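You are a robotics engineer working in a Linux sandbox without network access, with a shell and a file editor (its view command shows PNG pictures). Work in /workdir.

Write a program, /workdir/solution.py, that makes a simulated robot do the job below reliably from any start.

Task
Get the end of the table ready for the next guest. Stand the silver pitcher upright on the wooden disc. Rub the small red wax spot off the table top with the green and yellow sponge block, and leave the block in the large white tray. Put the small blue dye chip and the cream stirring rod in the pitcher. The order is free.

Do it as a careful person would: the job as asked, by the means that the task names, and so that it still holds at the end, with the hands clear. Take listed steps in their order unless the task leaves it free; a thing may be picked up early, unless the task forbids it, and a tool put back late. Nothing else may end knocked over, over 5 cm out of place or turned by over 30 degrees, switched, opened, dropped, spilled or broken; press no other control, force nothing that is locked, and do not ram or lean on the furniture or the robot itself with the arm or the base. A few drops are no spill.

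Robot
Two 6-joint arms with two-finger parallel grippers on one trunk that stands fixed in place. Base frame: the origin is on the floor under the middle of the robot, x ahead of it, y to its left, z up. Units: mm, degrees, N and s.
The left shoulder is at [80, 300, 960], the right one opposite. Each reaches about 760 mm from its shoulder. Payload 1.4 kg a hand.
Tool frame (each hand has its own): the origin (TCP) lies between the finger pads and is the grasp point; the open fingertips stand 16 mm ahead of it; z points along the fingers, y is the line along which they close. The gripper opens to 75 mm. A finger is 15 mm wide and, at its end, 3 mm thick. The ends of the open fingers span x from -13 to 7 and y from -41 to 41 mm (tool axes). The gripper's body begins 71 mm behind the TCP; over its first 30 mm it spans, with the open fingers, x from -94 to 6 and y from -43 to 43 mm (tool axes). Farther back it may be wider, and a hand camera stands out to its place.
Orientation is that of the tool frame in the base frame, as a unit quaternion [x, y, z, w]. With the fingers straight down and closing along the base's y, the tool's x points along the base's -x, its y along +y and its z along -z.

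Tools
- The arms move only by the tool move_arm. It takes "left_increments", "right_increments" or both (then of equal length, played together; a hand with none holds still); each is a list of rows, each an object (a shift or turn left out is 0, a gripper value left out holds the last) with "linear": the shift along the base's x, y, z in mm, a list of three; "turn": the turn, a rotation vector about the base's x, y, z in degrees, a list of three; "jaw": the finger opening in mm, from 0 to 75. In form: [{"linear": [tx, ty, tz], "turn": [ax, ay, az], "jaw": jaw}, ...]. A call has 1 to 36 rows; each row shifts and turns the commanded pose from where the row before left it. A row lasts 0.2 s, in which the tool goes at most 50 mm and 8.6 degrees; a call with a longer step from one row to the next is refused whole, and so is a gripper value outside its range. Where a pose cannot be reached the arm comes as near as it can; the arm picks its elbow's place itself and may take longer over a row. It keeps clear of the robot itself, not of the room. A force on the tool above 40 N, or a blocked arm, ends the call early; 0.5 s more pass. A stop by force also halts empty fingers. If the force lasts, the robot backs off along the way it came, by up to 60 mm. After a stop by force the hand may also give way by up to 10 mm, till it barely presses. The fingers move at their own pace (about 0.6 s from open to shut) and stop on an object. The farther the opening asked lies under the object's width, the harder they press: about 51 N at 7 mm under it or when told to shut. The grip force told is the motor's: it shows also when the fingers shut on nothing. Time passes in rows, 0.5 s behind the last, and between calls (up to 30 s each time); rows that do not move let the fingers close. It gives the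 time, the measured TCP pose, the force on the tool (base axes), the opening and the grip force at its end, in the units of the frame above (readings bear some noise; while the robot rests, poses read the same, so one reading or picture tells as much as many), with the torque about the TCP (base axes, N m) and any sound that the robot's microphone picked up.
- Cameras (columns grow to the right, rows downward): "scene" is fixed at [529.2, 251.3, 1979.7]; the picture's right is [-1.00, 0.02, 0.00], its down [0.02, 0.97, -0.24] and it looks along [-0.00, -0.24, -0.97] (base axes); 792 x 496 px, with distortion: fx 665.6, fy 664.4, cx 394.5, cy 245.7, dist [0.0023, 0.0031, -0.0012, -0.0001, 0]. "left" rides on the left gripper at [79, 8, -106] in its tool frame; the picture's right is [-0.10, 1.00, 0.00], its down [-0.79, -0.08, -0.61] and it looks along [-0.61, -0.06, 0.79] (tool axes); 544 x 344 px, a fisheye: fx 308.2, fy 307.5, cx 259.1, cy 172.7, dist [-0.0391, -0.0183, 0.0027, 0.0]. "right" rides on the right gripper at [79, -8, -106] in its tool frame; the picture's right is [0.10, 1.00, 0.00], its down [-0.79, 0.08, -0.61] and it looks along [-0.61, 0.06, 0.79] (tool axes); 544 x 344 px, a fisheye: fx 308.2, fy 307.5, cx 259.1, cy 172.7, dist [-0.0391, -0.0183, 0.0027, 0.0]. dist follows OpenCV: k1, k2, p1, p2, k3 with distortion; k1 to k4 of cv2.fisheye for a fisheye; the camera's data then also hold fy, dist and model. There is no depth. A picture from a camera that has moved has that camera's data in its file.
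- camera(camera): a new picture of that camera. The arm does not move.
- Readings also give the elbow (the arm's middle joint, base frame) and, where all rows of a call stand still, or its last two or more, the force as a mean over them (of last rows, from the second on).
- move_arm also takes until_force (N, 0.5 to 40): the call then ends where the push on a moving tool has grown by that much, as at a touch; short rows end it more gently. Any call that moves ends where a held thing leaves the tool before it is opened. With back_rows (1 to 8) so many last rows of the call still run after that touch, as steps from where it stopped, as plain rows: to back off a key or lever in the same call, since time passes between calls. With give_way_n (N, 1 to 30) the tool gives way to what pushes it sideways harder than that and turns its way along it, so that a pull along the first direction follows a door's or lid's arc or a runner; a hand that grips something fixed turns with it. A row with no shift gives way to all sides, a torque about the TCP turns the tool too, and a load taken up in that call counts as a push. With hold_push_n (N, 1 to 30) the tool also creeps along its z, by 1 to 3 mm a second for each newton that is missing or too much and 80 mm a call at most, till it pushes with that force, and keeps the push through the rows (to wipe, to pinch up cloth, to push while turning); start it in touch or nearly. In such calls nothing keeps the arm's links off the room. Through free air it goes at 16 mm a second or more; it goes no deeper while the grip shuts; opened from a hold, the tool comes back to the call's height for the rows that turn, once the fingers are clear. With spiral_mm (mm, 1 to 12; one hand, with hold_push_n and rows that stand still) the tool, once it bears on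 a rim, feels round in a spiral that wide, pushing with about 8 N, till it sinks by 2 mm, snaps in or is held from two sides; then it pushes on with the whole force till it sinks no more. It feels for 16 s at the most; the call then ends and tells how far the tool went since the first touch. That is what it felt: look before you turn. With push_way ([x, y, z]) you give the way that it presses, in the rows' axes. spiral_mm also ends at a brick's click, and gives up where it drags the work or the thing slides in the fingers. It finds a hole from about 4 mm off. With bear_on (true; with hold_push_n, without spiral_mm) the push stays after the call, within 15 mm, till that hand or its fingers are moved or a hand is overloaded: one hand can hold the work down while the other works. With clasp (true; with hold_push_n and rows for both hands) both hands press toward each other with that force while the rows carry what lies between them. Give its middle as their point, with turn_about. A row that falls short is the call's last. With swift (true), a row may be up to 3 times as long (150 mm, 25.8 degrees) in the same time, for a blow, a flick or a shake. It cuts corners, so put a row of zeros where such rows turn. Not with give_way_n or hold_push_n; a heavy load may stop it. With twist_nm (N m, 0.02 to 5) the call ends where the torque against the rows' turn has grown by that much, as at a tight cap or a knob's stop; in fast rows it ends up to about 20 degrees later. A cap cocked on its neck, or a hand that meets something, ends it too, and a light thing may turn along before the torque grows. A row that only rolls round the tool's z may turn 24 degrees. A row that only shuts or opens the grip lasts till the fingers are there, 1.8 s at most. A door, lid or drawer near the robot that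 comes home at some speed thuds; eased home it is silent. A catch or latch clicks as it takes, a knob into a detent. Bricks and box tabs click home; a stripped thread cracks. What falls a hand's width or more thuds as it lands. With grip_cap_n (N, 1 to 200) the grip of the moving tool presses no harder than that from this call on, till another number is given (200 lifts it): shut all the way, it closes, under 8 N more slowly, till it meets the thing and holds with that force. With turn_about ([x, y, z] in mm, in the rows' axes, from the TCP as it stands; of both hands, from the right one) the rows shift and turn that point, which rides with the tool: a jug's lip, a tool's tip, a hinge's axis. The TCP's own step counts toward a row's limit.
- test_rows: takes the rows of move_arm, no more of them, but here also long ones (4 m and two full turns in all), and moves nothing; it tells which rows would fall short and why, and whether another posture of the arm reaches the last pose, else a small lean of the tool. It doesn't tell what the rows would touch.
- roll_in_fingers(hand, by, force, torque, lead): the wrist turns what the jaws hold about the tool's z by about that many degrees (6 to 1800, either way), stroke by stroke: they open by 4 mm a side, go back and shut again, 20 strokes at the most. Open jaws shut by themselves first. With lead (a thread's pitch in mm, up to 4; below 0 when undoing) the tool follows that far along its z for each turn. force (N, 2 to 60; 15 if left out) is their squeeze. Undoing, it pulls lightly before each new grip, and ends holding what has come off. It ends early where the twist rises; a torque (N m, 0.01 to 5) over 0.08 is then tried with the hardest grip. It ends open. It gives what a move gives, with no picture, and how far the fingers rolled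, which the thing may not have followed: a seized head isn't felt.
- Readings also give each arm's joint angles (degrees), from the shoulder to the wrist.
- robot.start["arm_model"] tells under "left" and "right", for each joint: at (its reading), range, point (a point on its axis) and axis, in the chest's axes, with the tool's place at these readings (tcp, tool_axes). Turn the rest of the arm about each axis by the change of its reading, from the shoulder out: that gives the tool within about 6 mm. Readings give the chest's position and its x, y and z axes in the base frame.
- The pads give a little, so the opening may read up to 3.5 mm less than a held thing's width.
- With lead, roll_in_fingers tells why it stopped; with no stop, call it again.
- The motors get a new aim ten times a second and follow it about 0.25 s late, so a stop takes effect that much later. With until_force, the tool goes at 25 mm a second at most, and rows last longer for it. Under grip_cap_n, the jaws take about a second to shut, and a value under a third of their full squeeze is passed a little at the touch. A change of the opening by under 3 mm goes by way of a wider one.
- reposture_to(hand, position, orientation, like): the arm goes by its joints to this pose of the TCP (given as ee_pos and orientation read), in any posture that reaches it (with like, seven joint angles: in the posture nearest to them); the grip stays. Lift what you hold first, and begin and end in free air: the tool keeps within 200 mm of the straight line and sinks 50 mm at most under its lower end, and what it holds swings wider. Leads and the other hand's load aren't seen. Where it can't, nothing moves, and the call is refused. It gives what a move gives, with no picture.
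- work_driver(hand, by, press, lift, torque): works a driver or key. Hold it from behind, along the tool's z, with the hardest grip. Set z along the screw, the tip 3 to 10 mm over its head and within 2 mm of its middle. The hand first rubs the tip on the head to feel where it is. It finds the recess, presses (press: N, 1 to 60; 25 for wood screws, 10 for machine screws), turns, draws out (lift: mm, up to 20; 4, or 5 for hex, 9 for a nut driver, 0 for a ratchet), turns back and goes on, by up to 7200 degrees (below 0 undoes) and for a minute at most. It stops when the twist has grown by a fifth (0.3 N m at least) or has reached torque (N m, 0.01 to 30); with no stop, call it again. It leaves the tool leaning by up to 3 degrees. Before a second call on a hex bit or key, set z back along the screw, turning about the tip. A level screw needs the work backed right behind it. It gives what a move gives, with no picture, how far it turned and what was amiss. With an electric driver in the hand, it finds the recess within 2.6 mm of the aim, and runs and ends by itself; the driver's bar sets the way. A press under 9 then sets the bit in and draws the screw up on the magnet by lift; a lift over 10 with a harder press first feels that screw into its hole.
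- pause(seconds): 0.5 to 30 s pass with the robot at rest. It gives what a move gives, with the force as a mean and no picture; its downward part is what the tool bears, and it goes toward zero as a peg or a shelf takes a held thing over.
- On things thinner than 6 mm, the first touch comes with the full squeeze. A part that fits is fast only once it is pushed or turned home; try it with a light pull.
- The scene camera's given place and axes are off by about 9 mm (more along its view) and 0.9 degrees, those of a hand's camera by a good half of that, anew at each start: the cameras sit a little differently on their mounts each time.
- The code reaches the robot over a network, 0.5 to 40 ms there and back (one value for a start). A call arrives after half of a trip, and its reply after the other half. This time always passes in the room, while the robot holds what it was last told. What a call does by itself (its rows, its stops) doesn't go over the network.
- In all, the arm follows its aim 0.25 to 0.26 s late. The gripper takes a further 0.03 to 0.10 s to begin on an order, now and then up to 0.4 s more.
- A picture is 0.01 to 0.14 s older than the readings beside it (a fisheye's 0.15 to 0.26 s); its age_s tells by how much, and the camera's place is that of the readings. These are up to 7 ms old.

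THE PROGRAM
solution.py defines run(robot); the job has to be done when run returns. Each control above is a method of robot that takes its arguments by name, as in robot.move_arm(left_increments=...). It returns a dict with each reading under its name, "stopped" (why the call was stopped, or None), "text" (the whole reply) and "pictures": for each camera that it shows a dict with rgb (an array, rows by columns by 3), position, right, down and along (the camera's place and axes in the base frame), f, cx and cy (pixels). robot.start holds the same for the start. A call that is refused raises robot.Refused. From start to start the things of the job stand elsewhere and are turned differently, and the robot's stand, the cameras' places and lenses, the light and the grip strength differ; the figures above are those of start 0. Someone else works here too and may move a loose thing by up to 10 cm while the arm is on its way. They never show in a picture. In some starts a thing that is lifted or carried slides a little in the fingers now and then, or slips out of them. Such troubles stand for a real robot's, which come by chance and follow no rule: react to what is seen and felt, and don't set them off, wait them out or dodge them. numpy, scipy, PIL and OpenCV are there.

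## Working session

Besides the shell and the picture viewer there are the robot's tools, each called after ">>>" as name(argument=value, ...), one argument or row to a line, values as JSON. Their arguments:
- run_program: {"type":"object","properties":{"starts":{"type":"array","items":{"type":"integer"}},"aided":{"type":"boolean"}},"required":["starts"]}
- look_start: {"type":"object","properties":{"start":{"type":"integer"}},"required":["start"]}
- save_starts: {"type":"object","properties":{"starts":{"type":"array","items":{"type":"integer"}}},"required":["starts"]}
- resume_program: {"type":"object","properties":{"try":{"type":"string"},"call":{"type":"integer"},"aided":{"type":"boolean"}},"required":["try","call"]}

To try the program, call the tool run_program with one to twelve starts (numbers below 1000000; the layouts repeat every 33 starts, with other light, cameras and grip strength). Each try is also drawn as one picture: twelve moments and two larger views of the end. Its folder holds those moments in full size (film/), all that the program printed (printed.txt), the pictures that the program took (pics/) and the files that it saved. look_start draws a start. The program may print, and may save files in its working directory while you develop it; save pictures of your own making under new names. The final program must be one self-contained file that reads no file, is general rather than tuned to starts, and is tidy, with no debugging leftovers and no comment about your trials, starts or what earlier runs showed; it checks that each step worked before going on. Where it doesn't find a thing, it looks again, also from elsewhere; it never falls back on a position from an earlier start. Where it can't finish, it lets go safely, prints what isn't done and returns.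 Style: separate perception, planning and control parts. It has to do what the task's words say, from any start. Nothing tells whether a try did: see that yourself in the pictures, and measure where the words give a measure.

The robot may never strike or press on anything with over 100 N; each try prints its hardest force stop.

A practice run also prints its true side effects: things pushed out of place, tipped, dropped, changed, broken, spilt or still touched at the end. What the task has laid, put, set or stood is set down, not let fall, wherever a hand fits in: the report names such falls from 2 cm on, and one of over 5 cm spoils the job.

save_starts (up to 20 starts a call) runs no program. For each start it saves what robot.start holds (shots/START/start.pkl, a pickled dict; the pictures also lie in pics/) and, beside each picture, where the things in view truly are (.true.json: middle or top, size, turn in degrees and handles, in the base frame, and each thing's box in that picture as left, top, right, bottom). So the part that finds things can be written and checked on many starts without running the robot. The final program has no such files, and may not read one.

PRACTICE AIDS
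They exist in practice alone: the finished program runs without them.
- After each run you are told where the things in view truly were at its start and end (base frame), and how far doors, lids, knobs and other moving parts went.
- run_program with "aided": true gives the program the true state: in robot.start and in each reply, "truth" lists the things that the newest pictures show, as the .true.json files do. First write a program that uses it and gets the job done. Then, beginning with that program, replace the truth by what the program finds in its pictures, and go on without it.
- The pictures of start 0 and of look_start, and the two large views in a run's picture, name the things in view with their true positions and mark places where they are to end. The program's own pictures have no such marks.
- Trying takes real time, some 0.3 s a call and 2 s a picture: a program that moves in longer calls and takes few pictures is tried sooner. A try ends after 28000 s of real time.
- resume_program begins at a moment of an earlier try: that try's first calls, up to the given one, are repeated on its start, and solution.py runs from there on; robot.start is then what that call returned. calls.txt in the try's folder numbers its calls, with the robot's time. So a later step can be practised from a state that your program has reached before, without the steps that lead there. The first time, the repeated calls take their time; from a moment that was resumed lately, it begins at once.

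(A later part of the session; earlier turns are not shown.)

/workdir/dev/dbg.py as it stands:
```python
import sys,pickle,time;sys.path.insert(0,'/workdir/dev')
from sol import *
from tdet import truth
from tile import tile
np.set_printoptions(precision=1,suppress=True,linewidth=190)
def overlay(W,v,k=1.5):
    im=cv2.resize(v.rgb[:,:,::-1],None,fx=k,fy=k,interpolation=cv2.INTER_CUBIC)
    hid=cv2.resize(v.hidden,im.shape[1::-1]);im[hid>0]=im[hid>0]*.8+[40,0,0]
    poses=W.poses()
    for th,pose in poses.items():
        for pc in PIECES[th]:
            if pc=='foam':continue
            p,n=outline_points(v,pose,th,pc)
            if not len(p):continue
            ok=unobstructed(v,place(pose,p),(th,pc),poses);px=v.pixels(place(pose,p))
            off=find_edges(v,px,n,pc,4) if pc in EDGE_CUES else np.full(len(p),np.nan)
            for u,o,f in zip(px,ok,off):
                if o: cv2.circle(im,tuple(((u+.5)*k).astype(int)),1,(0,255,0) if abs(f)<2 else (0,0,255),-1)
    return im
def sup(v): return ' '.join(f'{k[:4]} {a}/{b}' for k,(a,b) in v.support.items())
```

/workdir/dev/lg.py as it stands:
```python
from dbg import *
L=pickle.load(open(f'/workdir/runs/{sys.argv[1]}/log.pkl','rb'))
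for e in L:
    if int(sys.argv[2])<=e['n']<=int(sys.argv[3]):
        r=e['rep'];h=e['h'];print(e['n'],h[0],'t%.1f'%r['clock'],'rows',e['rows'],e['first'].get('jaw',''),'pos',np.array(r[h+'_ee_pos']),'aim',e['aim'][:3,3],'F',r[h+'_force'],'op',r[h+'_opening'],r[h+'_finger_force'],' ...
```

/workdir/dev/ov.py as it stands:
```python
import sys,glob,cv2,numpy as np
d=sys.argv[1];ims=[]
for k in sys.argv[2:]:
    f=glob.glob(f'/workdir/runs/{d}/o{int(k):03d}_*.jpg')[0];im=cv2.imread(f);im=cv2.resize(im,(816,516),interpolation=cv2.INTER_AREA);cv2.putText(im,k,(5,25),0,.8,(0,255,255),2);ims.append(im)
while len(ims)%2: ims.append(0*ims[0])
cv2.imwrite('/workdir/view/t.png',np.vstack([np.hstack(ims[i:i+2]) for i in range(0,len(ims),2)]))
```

View /workdir/view/t.png

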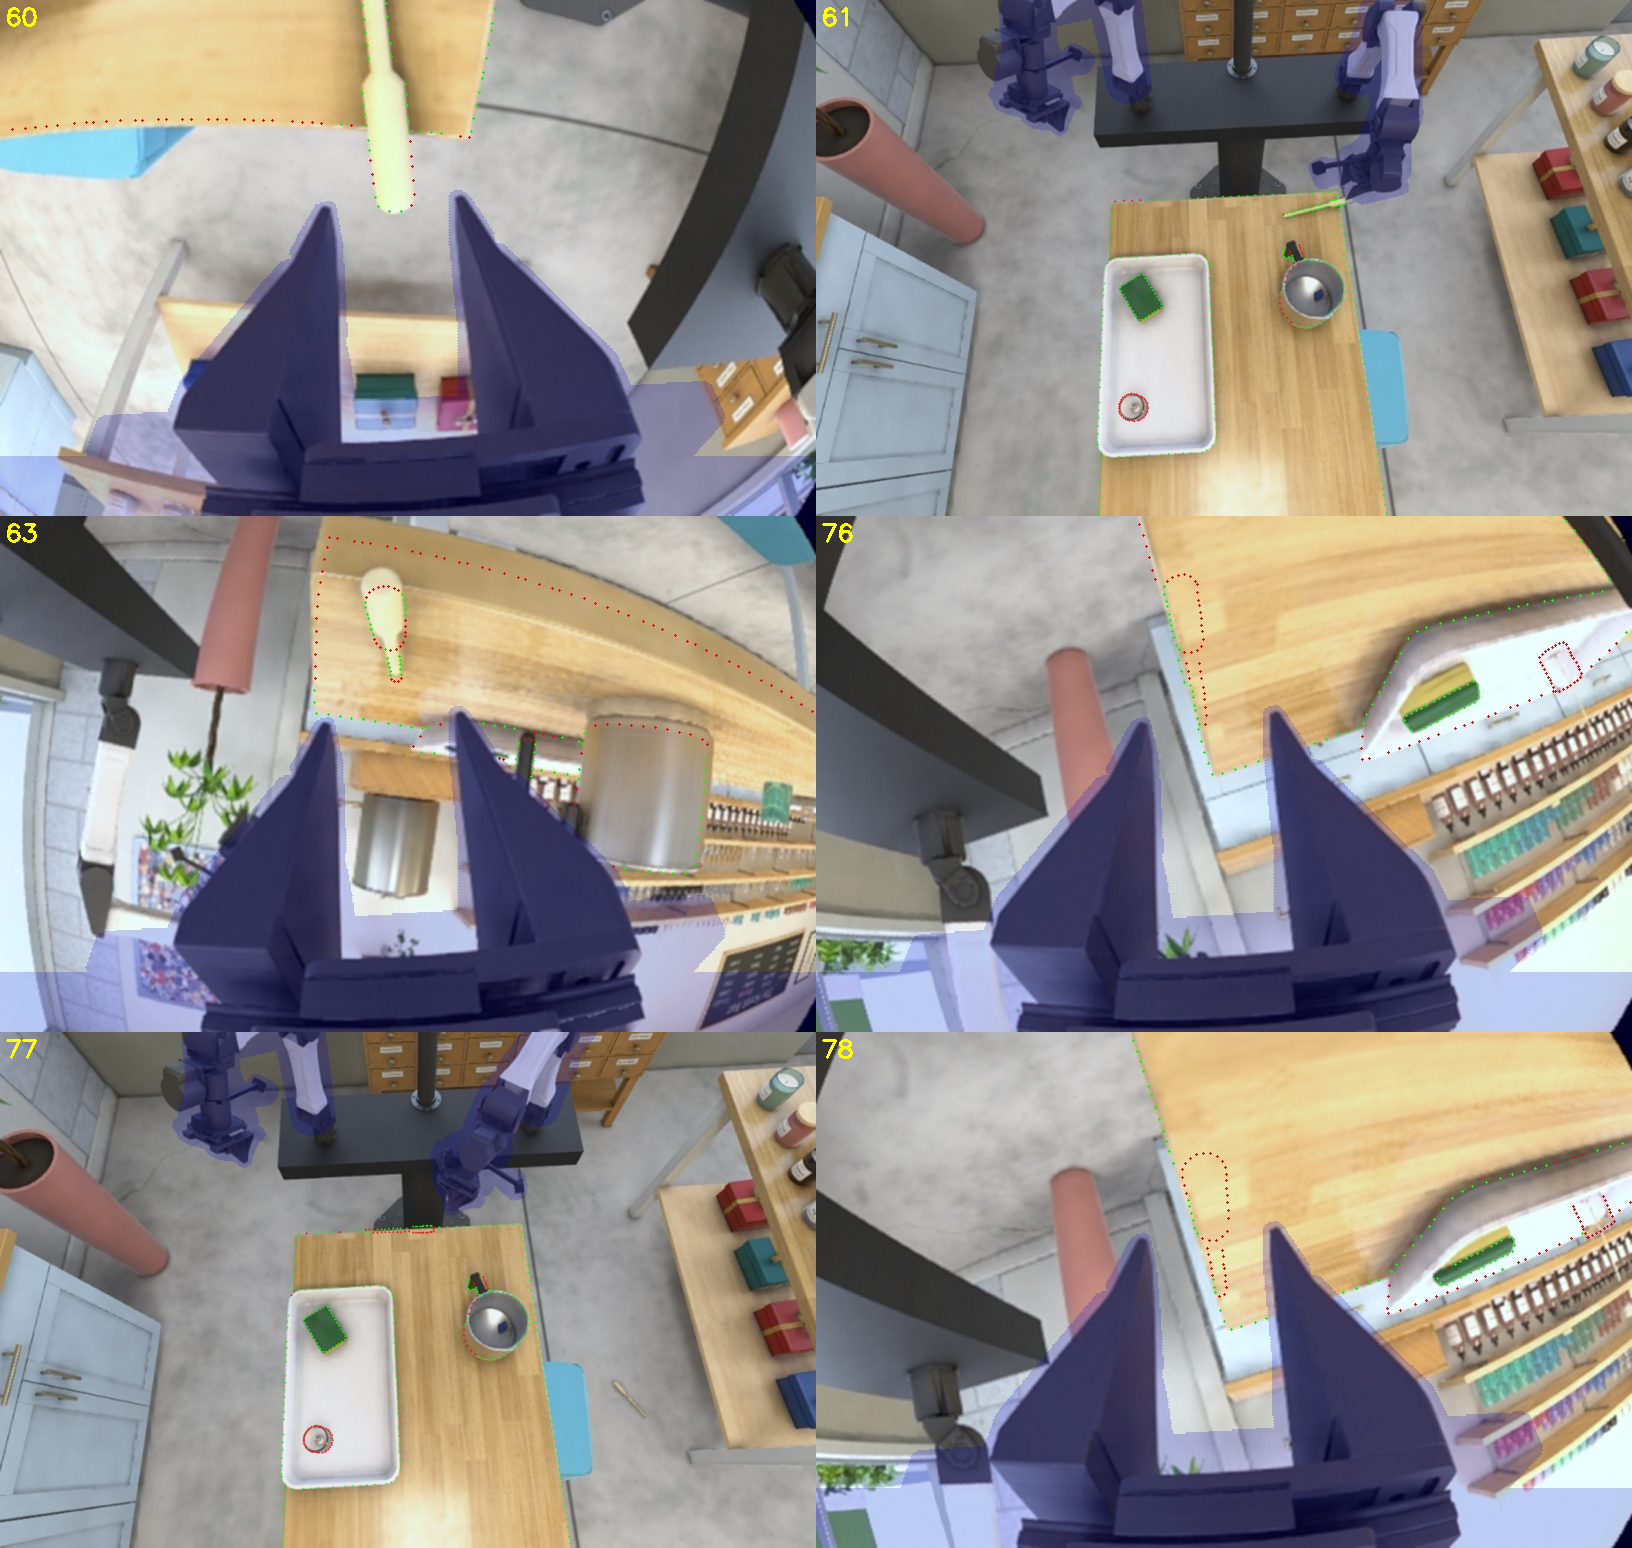

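```bash
cd /workdir; sed -n 1,470p parts/p5_plan.py
```

```text
# ======================================================================================
# Planning: grips, places to put things, and the choice among them
# ======================================================================================

# How each thing is handled: the openings before and after the grip, the squeeze, and the range of openings
# that show it to be held.
Hold = namedtuple("Hold", "before after squeeze widths")
HOLDS = {"pitcher": Hold(46, 46, 200, (2, 26)), "sponge": Hold(75, 75, 12, (8, 62)), "chip": Hold(50, 29, 30, (8, 33)),
         "rod": Hold(37, 32, 40, (4, 20)), "tray": Hold(40, 40, 20, (0, 40))}
STAND_OFF = 45.0
BACKED_OFF = frame((0, 0, -STAND_OFF))
PAD = np.array([[x, 0, z] for z in np.arange(FINGERTIP, -45, -1.0)
                for x in np.arange(FINGER_FRONT, np.interp(-z, -FINGER_Z, FINGER_BACK), -1.0)])


def pinches(point, yaw, leans, cover):
    """Tool frames that close level along a heading, either way round, and lean about it.

    The fingers reach down to the point, and the lowest cover mm of their pads are centred over it."""
    frames = []
    for flip, lean in itertools.product((-90, 90), leans):
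        axes = turn(2, yaw + flip) @ turn(1, lean) @ FINGERS_DOWN
        pad = PAD @ axes.T
        part = pad[pad[:, 2] < pad[:, 2].min() + cover]
        frames.append(frame(point - np.append((part.min(0) + part.max(0))[:2] / 2, part[:, 2].min()), axes))
    return np.array(frames)


def lean_of(tools):
    return 180 - tilt_of(tools)


def either_way(*leans):
    return np.unique([sign * lean for lean in leans for sign in (1, -1)])


def pitcher_grips():
    """Pinches of the wall below the rim, clear of handle and spout, and of the handle."""
    wall = np.vstack([pinches((PITCHER_RADIUS + 1, 0, PITCHER_HEIGHT - depth), 0, either_way(*leans), depth)
                      for depth, leans in ((30, (0, 15, 30, 40)), (25, (48, 54)), (20, (60,)), (16, (65,)))])
    rim = np.vstack([standing(0, 0, 0, side * angle) @ wall for side in (1, -1) for angle in range(40, 151, 10)])
    handle = np.vstack([pinches((HANDLE_X[0] + 2, 0, HANDLE_Z[1] - depth), 90, either_way(*leans), depth)
                        for depth, leans in ((45, (20, 30, 40, 48, 55, 62)), (35, (55, 62, 68)), (26, (62, 68, 74)))])
    handle = handle[handle[:, 0, 2] < 0]
    return np.vstack([rim, handle]), np.append((np.maximum(lean_of(rim) - 48, 0) / 18) ** 2,
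                                               (np.maximum(handle[:, 2, 3] - 70, 0) / 20) ** 2)


def sponge_grips():
    """Pinches across the sponge; a leaning hand holds it a little higher, and nearer to the arm."""
    frames = np.vstack([pinches((0, 0, 8 + lean / 10), 90, either_way(lean), SPONGE_HEIGHT - 8 - lean / 10)
                        for lean in (0, 10, 20, 30, 38, 45)])
    return shifted(frames, -15 * frames[:, :3, 2] * [1, 0, 0]), (lean_of(frames) / 45) ** 2


def chip_grips():
    """Pinches from all sides: best across two of the chip's faces, and at need across its sharp corners."""
    yaws, faces = np.arange(5, 180, 10), np.degrees(np.arctan2(CHIP_LENGTH, CHIP_WIDTH))
    leans = either_way(0, 12, 22, 30, 36, 41, 45, 49, 52, 55)
    frames = np.array([pinches((0, 0, 1.5), yaw, leans, 8) for yaw in yaws])
    from_corner = np.minimum(yaws, 180 - yaws)[:, None]
    costs = (lean_of(frames) / 50) ** 2 + 0.5 * ((from_corner - faces) / 35) ** 2 + 1.0 * (from_corner < 30)
    return frames.reshape(-1, 4, 4), costs.ravel()


def rod_grips():
    """Pinches of the knob, also rolled about the rod; those had better reach deeper, or it rolls away from them."""
    frames, costs = [], []
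    level = pinches((0, 0, -ROD_THICK), 90, np.arange(-48, 49, 12), 2 * ROD_THICK)
    for x, roll in itertools.product((52, 64, 76), np.arange(-60, 61, 12)):
        deeper = max(abs(roll) - 12, 0) / 4
        for share in (1, 0.5) if deeper else (1,):
            frames.append(frame(rod_axis([x])[0], turn(0, roll)) @ level @ frame((0, 0, share * deeper)))
            costs.append(0.5 * (lean_of(level) / 48) ** 2 + 0.5 * (roll / 45 / share) ** 2 + 0.3 * (x > 70))
    return np.vstack(frames), np.concatenate(costs)


WALL_SLOPE = np.degrees(np.arctan2(TRAY_SLOPE, TRAY_HEIGHT))


def straddling_opening(grip):
    """The opening that leaves the tray's wall just loose between the fingers, so that they cannot tilt it."""
    return 10 + 25 * np.tan(np.arcsin(abs(grip[2, 1])) - np.radians(WALL_SLOPE))


def tray_grips():
    """The fingers astride the sloping wall along its straight parts; to reach farther, they may slope more than it."""
    walls, costs = [], []
    for more in (0, 8, 16, 24):
        wall = frame((-TRAY_SLOPE / 3, 0, TRAY_HEIGHT - 13), turn(1, WALL_SLOPE + more))
        walls.append(wall @ pinches((0, 0, -10), 0, np.arange(-45, 46, 15), 23))
        costs.append((lean_of(walls[-1]) / 70) ** 2 + (more / 20) ** 2)
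    points, normals = along_polygon(ring(TRAY_LENGTH, TRAY_WIDTH, 50, 0), 30)
    straight = np.abs(normals).max(1) > 0.999
    frames = standing(*points[straight].T, 0, heading(normals[straight]))[:, None] @ np.vstack(walls)
    return frames.reshape(-1, 4, 4), np.tile(np.concatenate(costs), straight.sum())


# How far from its middle the table's friction on the tray acts, and the fingers' friction along its wall.
FRICTION_RADIUS, WALL_FRICTION = 145.0, 0.5


def slid_tray(points, shifts, middle):
    """How the tray moves when points of its wall are taken along; all in its frame, as is the middle of its weight."""
    points, shifts = np.broadcast_arrays(points[..., :2], shifts[..., :2])
    at_end = np.abs(points[..., 0]) - TRAY_LENGTH / 2 > np.abs(points[..., 1]) - TRAY_WIDTH / 2
    centre, angle, step = middle + 0 * points, np.zeros(at_end.shape), shifts / 8
    for number in range(8):
        wall = np.where(at_end, 0, np.pi / 2) + angle
        across = np.stack([np.cos(wall), np.sin(wall)], -1)
        along = across[..., ::-1] * [-1, 1]
        lever = (points + (number + 0.5) * step - centre)[..., ::-1] * [-1, 1] / FRICTION_RADIUS
        sticking = step - lever * dot(lever, step) / (1 + dot(lever, lever))
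        slant = dot(sticking, along) / (dot(sticking, across) + 1e-9)
        force = across + along * np.where(np.abs(slant) < WALL_FRICTION, slant,
                                          WALL_FRICTION * np.sign(dot(sticking, along) * dot(step, across)))
        force *= dot(step, across) / dot(force + lever * dot(lever, force), across)
        centre, angle = centre + force, angle + dot(lever, force)[..., 0] / FRICTION_RADIUS
    return standing(centre[..., 0], centre[..., 1], 0, np.degrees(angle)) @ frame(-np.append(middle, 0))


def tray_gap(first, second):
    """How far what stands in the tray is moved between two of its poses."""
    spots = box((-120, 120), (-50, 50), (0,))
    return np.linalg.norm(place(first, spots) - place(second, spots), axis=-1).max(-1)


# For each thing: the tool's frames in the thing's own, and what speaks against each of them.
GRIPS = {"pitcher": pitcher_grips(), "sponge": sponge_grips(), "chip": chip_grips(), "rod": rod_grips(),
         "tray": tray_grips()}

# Where a thing may go, in the frame of a base thing: its goals, the poses from which it goes straight to them,
# and what speaks against each.  A station of the tool tells these of the tool instead of its load.
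Station = namedtuple("Station", "base goals entries costs of_tool", defaults=[False])

# A step of the job: a hand takes a thing with a grip, tips it so far as it lifts it, and brings it to the chosen
# goal of each station in turn.
Transfer = namedtuple("Transfer", "cost thing hand grip tip stations choices")
NO_TRANSFER = Transfer(np.inf, None, None, None, 0, (), ())
EXTRA_STEP, HOPELESS = 1.5, 25.0
AT_HOME = 32.0


def strain(value, least, ample):
    """0 where a margin is ample, rising to 1 where it is the least that will do, and infinite below."""
    return np.where(value < least, np.inf, (np.maximum(ample - value, 0) / (ample - least)) ** 2)


def from_above(base, goals, height, costs):
    kept = np.isfinite(costs)
    return Station(base, goals[kept], shifted(goals[kept], height * UP), costs[kept])


# The hand reaches farther the more it leans, so it may tip what it lifts: degrees, and what speaks against it.
TIPS = {0: 0.0, 10: 0.3, 20: 0.9}


def raised(poses, height, tip, toward):
    """Upright things lifted clear of a height, and tipped toward a point."""
    outward = unit((poses[..., :3, 3] - toward) * [1, 1, 0])
    return frame(poses[..., :3, 3] + (height + 55 * np.sin(np.radians(tip))) * UP,
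                 from_rotvec(np.cross(outward, UP) * tip) @ poses[..., :3, :3])


def grid(xs, ys, z, yaws):
    x, y, yaw = box(xs, ys, yaws).T
    return standing(x, y, z, yaw)


# How deep the hand goes into the pitcher: its lean, and the tool's place outward of the axis and above the foot.
DIPS = ((20, -4, 62), (25, 2, 61), (30, 10, 62), (35, 18, 61), (40, 22, 68), (45, 24, 78), (50, 22, 86),
        (55, 18, 94), (60, 12, 104), (65, 0, 113))


def chip_station():
    """The fingers as deep in the pitcher as the hand allows; it may lean more while it comes over the rim."""
    def dipped(lean, out, z):
        return frame((out, 0, z), turn(1, -lean) @ FINGERS_DOWN)

    ways = np.array([between(dipped(lean + more, out - more / 2, PITCHER_HEIGHT + 34), dipped(lean, out, z),
                             np.linspace(0, 1, 6)) for lean, out, z in DIPS for more in (0, 10, 20)])
    ways = (standing(0, 0, 0, np.arange(0, 360, 10))[:, None, None] @ ways).reshape(-1, 6, 4, 4)
    spheres = np.vstack([HAND_BODY, finger_spheres(HOLDS["chip"].after)])
    ways = ways[[(distance_to("pitcher", place(way, spheres[:, :3])) - spheres[:, 3]).min() > 2.5 for way in ways]]
    costs = (ways[:, -1, 2, 3] - 61) / 18 + gap_between(ways[:, 0], ways[:, -1])[1] / 80
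    return Station("pitcher", ways[:, -1], ways[:, 0], costs, of_tool=True)


def rod_station():
    """The rod leaning in the pitcher, away from the handle; it comes from above or along its length."""
    yaws = np.arange(45, 316, 15)
    rolls = [frame(rod_axis([0])[0], turn(0, roll)) @ frame(-rod_axis([0])[0]) for roll in range(-100, 101, 20)]
    goals = np.vstack([standing(0, 0, 0, yaws) @ leaning_rod(-40, 5) @ roll for roll in rolls])
    outward = unit(goals[:, :3, 0] * [1, 1, 0])
    entries = np.vstack([shifted(goals, (PITCHER_HEIGHT + 12) * UP + out * outward) for out in (25, 70)])
    return Station("pitcher", np.vstack([goals, goals]), entries, np.zeros(len(entries)))


FILLING_STATIONS = {"chip": chip_station(), "rod": rod_station()}


class Planner:
    """Chooses hands, grips and goals among the things as they stand, or as they are imagined to."""

    def __init__(self, world, failures=(), poses=None):
        self.world, self.failures = world, failures
        self.poses = world.poses() if poses is None else poses
        self.picks = {}

    def imagine(self, thing, pose):
        """A planner for when a thing, with all that rides on it, stands elsewhere."""
        change, moved = pose @ inverse(self.poses[thing]), self.load(thing)
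        return type(self)(self.world, self.failures,
                          {name: change @ old if name in moved else old for name, old in self.poses.items()})

    def after(self, transfer):
        """A planner for when a transfer has been made."""
        station = transfer.stations[-1]
        pose = self.poses[station.base] @ station.goals[transfer.choices[-1]]
        if transfer.thing == "tray":
            pose = self.slid(self.poses["tray"] @ transfer.grip, pose @ transfer.grip)
        return self.imagine(transfer.thing, pose)

    def space(self, hand, *without):
        return Space(self.world, hand, self.poses, without)

    def knows(self, *things):
        return all(thing in self.poses for thing in things)

    def is_in_tray(self, thing):
        return self.knows(thing, "tray") and in_tray(self.poses["tray"], self.poses[thing][:3, 3], TRAY_SLOPE)

    def load(self, thing):
        """A thing and all that moves with it."""
        if thing == "tray":
            return [name for name in self.poses if name != "table" and self.is_in_tray(name)]
        return [thing, *self.world.riding_with(thing)]

    def room_around(self, thing, poses, *without):
        """How far a thing would be from the others at some poses; only the sponge may come on the wax."""
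        space = self.space(None, "table", *self.load(thing), *without)
        if thing != "sponge" and self.world.has_wax():
            space.poses["wax"] = self.poses["table"] @ frame(self.world.wax.mean(0))
        return space.body_gaps(poses, BODIES[thing])

    def nearer_hand(self, thing):
        return min(SIDE, key=lambda hand: flat_distance(self.poses[thing], frame(arm_base(hand))))

    # ---- what speaks against poses of the tool

    def reach_cost(self, hand, *tools):
        return 2 * strain(np.min([leeway(self.world.rough_joints(hand, t)) for t in tools], 0), 3, 12)

    def room_cost(self, hand, opening, tools, without=()):
        """The fingers may come nearer to things than the rest of the arm, and nearest to the table."""
        tools, space = np.array(tools), self.space(hand, *without)
        body = space.arm_gaps(self.world.rough_joints(hand, tools), HAND_BODY).min(0)
        space.poses["table"] = shifted(space.poses["table"], -7 * UP)
        fingers = space.body_gaps(tools, finger_spheres(opening)).min(0)
        return 3 * strain(body, 0, 20) + 4 * strain(fingers, 0, 9)

    def with_rough_room(self, costs, hand, tools, without):
        """Some costs, each with a quickly found lower bound of its room cost added."""
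        costs, kept = costs.copy(), np.isfinite(costs)
        costs[kept] += 3 * strain(self.space(hand, *without).body_gaps(tools[kept], HAND_CORNERS), 0, 20)
        return costs

    def lifted(self, hand, thing, tip):
        """A thing's pose once it is just clear of what it stood on or in; the tray is only slid."""
        pose = self.poses[thing]
        if thing == "tray":
            return pose
        if self.is_in_tray(thing):
            return raised(pose, TRAY_HEIGHT + 18, tip, arm_base(hand))
        return raised(shifted(pose, 8 * unit((arm_base(hand) - pose[:3, 3]) * [1, 1, 0])), 20, tip, arm_base(hand))

    def pick_costs(self, hand, thing):
        """For each grip, the cost of taking and lifting a thing with it, and how far the thing is tipped."""
        if (hand, thing) not in self.picks:
            (grips, costs), hold = GRIPS[thing], HOLDS[thing]
            tools = self.poses[thing] @ grips
            costs = costs + self.reach_cost(hand, tools, tools @ BACKED_OFF)
            for failure in self.failures:
                if (failure.hand, failure.thing) == (hand, thing):
                    costs += 0.7 * (np.max(gap_between(grips, failure.grip), 0) < 12)
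            kept = np.isfinite(costs)
            way = [tools[kept] @ frame((0, 0, -back)) for back in (0, STAND_OFF / 3, STAND_OFF)]
            costs[kept] += self.room_cost(hand, hold.before, way)
            kept, tips = np.isfinite(costs), list(TIPS)[:1 if thing == "tray" else None]
            lifts = np.full((len(tips), len(grips)), np.inf)
            for row, tip in zip(lifts, tips):
                tools = self.lifted(hand, thing, tip) @ grips[kept]
                room = self.room_cost(hand, 20, [tools], self.load(thing))
                row[kept] = TIPS[tip] + self.reach_cost(hand, tools) + room
            self.picks[hand, thing] = costs + lifts.min(0), np.array(tips)[lifts.argmin(0)]
        return self.picks[hand, thing]

    def pick_cost(self, thing):
        return min(self.pick_costs(hand, thing)[0].min() for hand in SIDE)

    def place_bounds(self, hand, thing, grips, station):
        """For each grip and goal: the tool's poses, their cost for reach alone, and a lower bound of all their cost."""
        goals, entries = (self.poses[station.base] @ poses @ grips[:, None] for poses in station[1:3])
        ways = [goals, entries] + [goals @ BACKED_OFF] * (not station.of_tool)
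        reach = station.costs + self.reach_cost(hand, *ways)
        if thing == "tray":
            ends = self.slid(self.poses["tray"] @ grips[:, None], goals)
            reach += (tray_gap(ends, self.poses[station.base] @ station.entries) / 25) ** 2
        return ways, reach, self.with_rough_room(reach, hand, goals, self.ignored(thing, station))

    def ignored(self, thing, station):
        """What is no obstacle at a station; one of the tool already keeps clear of its base."""
        return self.load(thing) + [station.base] * station.of_tool

    def place_costs(self, hand, thing, grips, station, before, slack=0.3):
        """For each grip, the cost of its best goal, and that goal's number.

        before is each grip's cost so far; grips that cannot come within slack of the best are passed over."""
        if station.of_tool and len(grips) > 1:
            costs, choices = self.place_costs(hand, thing, grips[:1], station, np.zeros(1))
            return costs.repeat(len(grips)), choices.repeat(len(grips))
        ways, reach, bounds = self.place_bounds(hand, thing, np.eye(4)[None] if station.of_tool else grips, station)
        costs, choices = np.full(len(grips), np.inf), np.zeros(len(grips), int)
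        for _ in range(15):
            hopes = np.where(bounds < costs[:, None], bounds + before[:, None], np.inf)
            order = np.argsort(hopes, axis=None)[:80]
            pairs = np.unravel_index(order[hopes.flat[order] < (costs + before).min(initial=99) + slack], hopes.shape)
            if not len(pairs[0]):
                break
            exact = reach[pairs] + self.room_cost(hand, HOLDS[thing].after, [way[pairs] for way in ways],
                                                  self.ignored(thing, station))
            bounds[pairs] = np.inf
            for grip, goal, cost in zip(*pairs, exact):
                if cost < costs[grip]:
                    costs[grip], choices[grip] = cost, goal
        return costs, choices

    def transfer(self, thing, *stations):
        """The best hand and grip to take a thing to some stations in turn."""
        best = NO_TRANSFER
        for hand in SIDE:
            costs, tips = self.pick_costs(hand, thing)
            kept = np.flatnonzero(costs < best.cost)
            if not len(kept):
                continue
            grips, costs, choices = GRIPS[thing][0][kept], costs[kept], []
            for number, station in reversed(list(enumerate(stations))):
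                more, choice = self.place_costs(hand, thing, grips, station, costs, 0.3 + 3 * number)
                costs = costs + more
                choices.insert(0, choice)
            if costs.min() < best.cost:
                index = np.argmin(costs)
                best = Transfer(costs[index], thing, hand, grips[index], tips[kept[index]], stations,
                                [choice[index] for choice in choices])
        return best

    def goal_for_load(self, hand, station, chosen=None):
        """The number of the best goal that is still free for what a hand holds, or None; a chosen one is preferred."""
        thing = self.world.held(hand)
        grip = inverse(self.poses[thing]) @ self.world.tool(hand)
        station = station._replace(costs=station.costs + (np.arange(len(station.costs)) != chosen))
        if station.base != "pitcher":
            room = self.room_around(thing, self.poses[station.base] @ station.goals, station.base)
            station = station._replace(costs=station.costs + strain(room, 1, 12))
        costs, choices = self.place_costs(hand, thing, grip[None], station, np.zeros(1))
        return choices[0] if np.isfinite(costs[0]) else None

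    def viewpoint(self, hand, tool):
        """A posture some way short of a grip, from which the hand's camera shows the thing."""
        tools = np.array([raised(tool @ frame((0, 0, -back)), up, tip, arm_base(hand))
                          for tip in (0, 12, 24) for back, up in ((90, 20), (100, 0), (70, 0))] + [tool @ BACKED_OFF])
        costs = self.reach_cost(hand, tools) + self.room_cost(hand, 50, [tools]) + 0.15 * np.arange(len(tools))
        return self.world.joints_to(hand, tools[np.argmin(costs)])

    def lookouts(self, hand):
        """Postures from which a hand's camera shows the near end of the table, from several sides."""
        base, s = arm_base(hand), SIDE[hand]
        toward = heading(place(self.poses["table"], np.array([[60.0, 0, 0]]))[0] - base)
        stands = ((330, 0, 130, 20, 0), (400, 0, 100, 25, 35), (500, 10, 160, 62, 0), (430, 35, 140, 45, 0),
                  (430, -20, 140, 45, 0))
        tools = [aimed_tool(hand, base + out * turn(2, toward + s * aside)[:, 0] + up * UP, pitch, s * roll)
                 for out, aside, up, pitch, roll in stands]
        return joints_for(hand, np.array(tools))

    def way_out(self, hand):
        """The tool's pose after the short straight move that best gets an empty hand clear."""
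        tool, spheres = self.world.tool(hand), carried_spheres(self.world, hand)
        inward = unit((arm_base(hand) - tool[:3, 3]) * [1, 1, 0])
        shifts = STAND_OFF * unit(np.array([-tool[:3, 2], UP - tool[:3, 2], UP, UP + inward, inward, -inward]))
        ways = frame(tool[:3, 3] + np.linspace(0.25, 1, 4)[:, None, None] * shifts, tool[:3, :3])
        joints = self.world.rough_joints(hand, ways)
        gaps = np.minimum(self.space(hand).arm_gaps(joints, spheres), 12).sum(0) - np.arange(len(shifts))
        return shifted(tool, shifts[np.argmax(gaps + 100 * np.minimum(leeway(joints).min(0), 0))])

    # ---- stations

    def disc_station(self):
        """The pitcher in the middle of the disc, or if need be a little nearer to an arm."""
        disc = self.poses["disc"]
        nearer = [10 * unit((arm_base(hand) - disc[:3, 3]) * [1, 1, 0]) @ disc[:3, :3] for hand in SIDE]
        goals = np.vstack([grid([x], [y], DISC_HEIGHT, range(0, 360, 8)) for x, y, _ in [np.zeros(3), *nearer]])
        room = self.room_around("pitcher", disc @ goals, "disc")
        return from_above("disc", goals, 20, np.linalg.norm(goals[:, :2, 3], axis=1) / 10 + strain(room, 3, 25))

    def tray_station(self):
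        """The sponge flat on the tray's floor."""
        goals = grid(np.linspace(-150, 150, 21), np.linspace(-60, 60, 7), TRAY_FLOOR, range(0, 360, 15))
        corners = np.abs(place(goals, PIECES["sponge"]["foam"])[..., :2]).max(1)
        to_wall = (np.array([TRAY_LENGTH, TRAY_WIDTH]) / 2 - TRAY_SLOPE - corners).min(1)
        goals, to_wall = goals[to_wall > 4], to_wall[to_wall > 4]
        room = self.room_around("sponge", self.poses["tray"] @ goals, "tray")
        costs = 1.5 * strain(to_wall, 4, 25) + 2 * strain(room, 12, FAR)
        goals, costs = goals[np.isfinite(costs)], costs[np.isfinite(costs)]
        toward = place(inverse(self.poses["tray"]), arm_base(self.nearer_hand("tray"))[None])[0]
        return Station("tray", np.vstack([goals] * len(TIPS)),
                       np.vstack([raised(goals, TRAY_HEIGHT + 10, tip, toward) for tip in TIPS]),
                       np.concatenate([costs + cost for cost in TIPS.values()]))

    def wax_station(self):
        """The sponge on the wax, with room to rub."""
        x, y, _ = self.world.wax.mean(0)
        goals = grid([x], [y], 0, range(0, 360, 10))
        room = self.room_around("sponge", self.poses["table"] @ goals)
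        return from_above("table", goals, 30, 2 * strain(room, 12, FAR))

    def table_station(self, thing):
        """Free places on the table, off the way that the tray has to go back, and leaving the wax in sight."""
        goals = grid(np.arange(70, 321, 25), np.arange(-225, 226, 25), 0, range(0, 360, 30))
        poses = self.poses["table"] @ goals
        borne = over_table(self.poses["table"], place(poses, BODIES[thing][::5, :3]), 8).all(1) | (thing == "pitcher")
        costs = np.where(borne & over_table(self.poses["table"], poses[:, :3, 3], 65), 0.0, np.inf)
        for planner in self.with_tray_at_home():
            kept = np.isfinite(costs)
            costs[kept] += strain(planner.room_around(thing, poses[kept]), 12, FAR)
        if self.world.has_wax():
            apart = np.linalg.norm(place(goals, BODIES[thing][::5, :3]) - self.world.spot.mean(0), axis=-1).min(1)
            costs += np.minimum(strain(apart, 40, 70), 4)
        return from_above("table", goals, 20, costs)

    def as_it_hangs(self, hand, station):
        """A station for a load that has turned in the fingers, and rights itself as it is lowered."""
        thing, tool = self.world.held(hand), self.world.tool(hand)
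        pose = self.poses[thing]
        upright = frame(tool[:3, 3], turn(2, yaw_of(pose))) @ frame(-(inverse(pose) @ tool)[:3, 3])
        hanging = inverse(upright) @ pose
        sag = -place(hanging, BODIES[thing][:, :3])[:, 2].min()
        return station._replace(goals=station.goals @ hanging, entries=shifted(station.entries @ hanging, sag * UP))

    def tray_offset(self):
        home = self.world.tray_home
        return 0 if home is None else tray_gap(self.poses["tray"], self.poses["table"] @ home)

    def tray_is_away(self):
        return self.tray_offset() > AT_HOME

    def with_tray_at_home(self):
        """This planner, and if the tray has been drawn from its place, one for when it is back."""
        if not self.tray_is_away():
            return [self]
        return [self, self.imagine("tray", self.poses["table"] @ self.world.tray_home)]

    def aside_station(self, thing):
        """Free places out of the tray's way toward the robot, from which a thing is easily taken on."""
        station = self.table_station(thing)
        poses = self.poses["table"] @ station.goals
        costs = station.costs + self.regrip_costs(thing, poses, self.onward_costs(thing)).clip(0, 4) / 2
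        if self.knows("tray") and not self.tray_is_away():
            tray = self.poses["tray"]
```

```bash
cd /workdir; grep -v "NOTE None" runs/029_start42015/full.txt | cut -c1-170 | sed -n '/STEP #151/,/STEP #184/p'; cd dev; python3 lg.py 029_start42015 160 174| cut -c1-150; python3 ov.py 029_start42015 50 52 53 54 56 57
```

```text
STEP #151 t288 rod>pitcher 3.1 l/38+10
  51 #154 t298 left tabl 23/25 rod 7/24 | pit(-0,-3,-0) dis(-1,-4,-1) tra(-4,-1,0) rod(2,-3,-0) spo(-2,-1,0)
  52 #155 t298 scene tabl 122/122 tray 82/86 disc 36/36 rod 41/48 spon 34/34 pitc 34/57 | pit(-0,-3,-0) dis(-1,-4,-1) tra(-4,-1,0) rod(2,-3,-0) spo(-2,-1,0)
  53 #157 t301 left tabl 33/40 rod 23/33 | pit(0,-3,-0) dis(0,-5,-1) tra(-4,-2,0) rod(3,-5,0) spo(-2,-2,0)
  54 #158 t301 scene tabl 121/121 tray 82/86 disc 36/36 rod 43/46 spon 34/34 pitc 34/57 | pit(0,-3,-0) dis(0,-5,-1) tra(-4,-2,0) rod(3,-5,0) spo(-2,-2,0)
     grip err [-1.7 -4.1 -1.7] 1.0 force [3.5 0.6 3.6]
  55 #169 t319 left tabl 32/42 rod 18/35 | pit(0,-3,-0) dis(0,-5,-1) tra(-4,-2,0) rod(-0,-5,3) spo(-2,-2,0)
     held rod 13.0 34.6 [ 0.  -4.7  2.9  0.6  1.6  0.2]
   #170 NOTE stopped in row 17 (left hand): the held thing left the tool; the commanded pose is now the measured one heard: thud
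With the rod: the left arm was stopped: stopped in row 17 (left hand): the held thing left the tool; the commanded pose is now the measured one.
   RECOVER #170 the left arm was stopped: stopped in row 17 (left hand): the held thing left the tool; the commanded pose is now the measured one
  56 #175 t333 scene tabl 112/112 tray 83/86 disc 36/36 spon 34/34 pitc 33/57 rod 23/51 | pit(0,-4,-0) dis(1,-6,-1) tra(-4,-3,0) rod(-88,263,0) spo(-2,-3,0)
   after: pit(0,-4,-0) dis(1,-6,-1) tra(-4,-3,0) rod(-88,263,0) spo(-2,-3,0) inside {'chip'} wax 0 
STEP #175 t333 rod>pitcher 2.5 l/27
  57 #178 t348 left tabl 43/53 disc 22/25 rod 0/32 | pit(0,-4,-0) dis(1,-6,-1) tra(-4,-3,0) rod(-88,263,0) spo(-2,-3,0)
  58 #179 t348 scene tabl 112/112 tray 82/86 disc 36/36 spon 34/34 pitc 34/57 rod 18/46 | pit(0,-4,-0) dis(1,-6,-1) tra(-4,-3,0) rod(-87,264,0) spo(-2,-3,0)
   NOTICED rod ([], True) look 58 pit(0,-4,-0) dis(1,-6,-1) tra(-4,-3,0) rod(-87,264,0) spo(-2,-3,0)
With the rod: the rod does not show in its place.
   RECOVER #179 the rod does not show in its place
  59 #184 t360 scene tabl 112/112 tray 82/86 disc 36/36 spon 34/34 pitc 34/57 rod 23/51 | pit(0,-4,-0) dis(1,-6,-1) tra(-4,-3,0) rod(-87,265,0) spo(-2,-3,0)
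   after: pit(0,-4,-0) dis(1,-6,-1) tra(-4,-3,0) rod(-1,-4,-0) spo(-2,-3,0) inside {'chip'} wax 0 
STEP #184 t360 pitcher>disc 0.0 r/62H
160 l t306.1 rows 7  pos [672.6 205.  920.6] aim [661.8 204.7 928.8] F [-6.8, 1.4, 0.3] op 37.1 0.1 lean 35.1 
161 l t307.4 rows 4  pos [677.7 204.2 921.8] aim [674.7 201.1 911.6] F [-4.6, 0.2, 1.1] op 37.1 0.0 lean 35.9 
162 l t308.7 rows 4  pos [676.8 202.7 920.2] aim [678.1 200.6 911.2] F [5.8, 1.2, 3.5] op 37.1 0.0 lean 36.3 
163 l t310.0 rows 4  pos [676.9 202.7 920.1] aim [673.6 198.7 908.9] F [3.5, 0.6, 3.6] op 37.1 0.0 lean 36.2 
164 l t312.0 rows 4  pos [676.5 202.8 917.5] aim [671.9 198.2 904.8] F [5.8, -0.2, 2.9] op 13.0 34.1 lean 35.9 
165 l t314.1 rows 8  pos [662.6 202.8 930.7] aim [673.5 200.6 909.1] F [5.1, 0.0, 0.0] op 13.0 34.1 lean 43.1 
166 l t315.8 rows 6  pos [664.2 208.  935.2] aim [663.  204.2 940.2] F [3.0, -1.2, -0.6] op 13.0 34.8 lean 43.9 
167 l t317.3 rows 5  pos [665.8 210.8 941.5] aim [665.4 209.8 948.3] F [0.2, -0.7, -2.9] op 13.0 34.7 lean 44.6 
168 l t318.7 rows 4  pos [667.1 211.4 946.7] aim [668.  212.7 956.8] F [-0.6, -0.1, -0.9] op 13.0 34.6 lean 45.5 
170 l t323.5 rows 23  pos [ 573.9   83.1 1115.7] aim [669.5 213.2 961.9] F [-5.1, 2.5, -3.7] op 0.1 5.5 lean 57.7 stopped in row 17 (left hand): the h
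171 l t324.8 rows 4  pos [ 574.3   83.8 1116. ] aim [ 573.9   83.1 1115.7] F [-1.4, 0.2, -0.9] op 0.1 5.0 lean 57.7 
172 l t326.6 rows 4  pos [ 575.2   83.6 1116.3] aim [ 572.6   83.  1123.7] F [-1.5, 0.0, -1.3] op 42.3 0.1 lean 58.0 
173 l t329.1 rows 10  pos [ 539.7   90.9 1140.9] aim [ 573.3   83.8 1124. ] F [4.2, -1.2, 2.1] op 42.3 0.1 lean 58.5 
174 l t333.1 rows 17  pos [ 301.8  449.8 1098.1] aim [ 532.3   89.3 1145.7] F [-1.4, -2.6, -2.6] op 42.3 0.1 lean 25.6 
```

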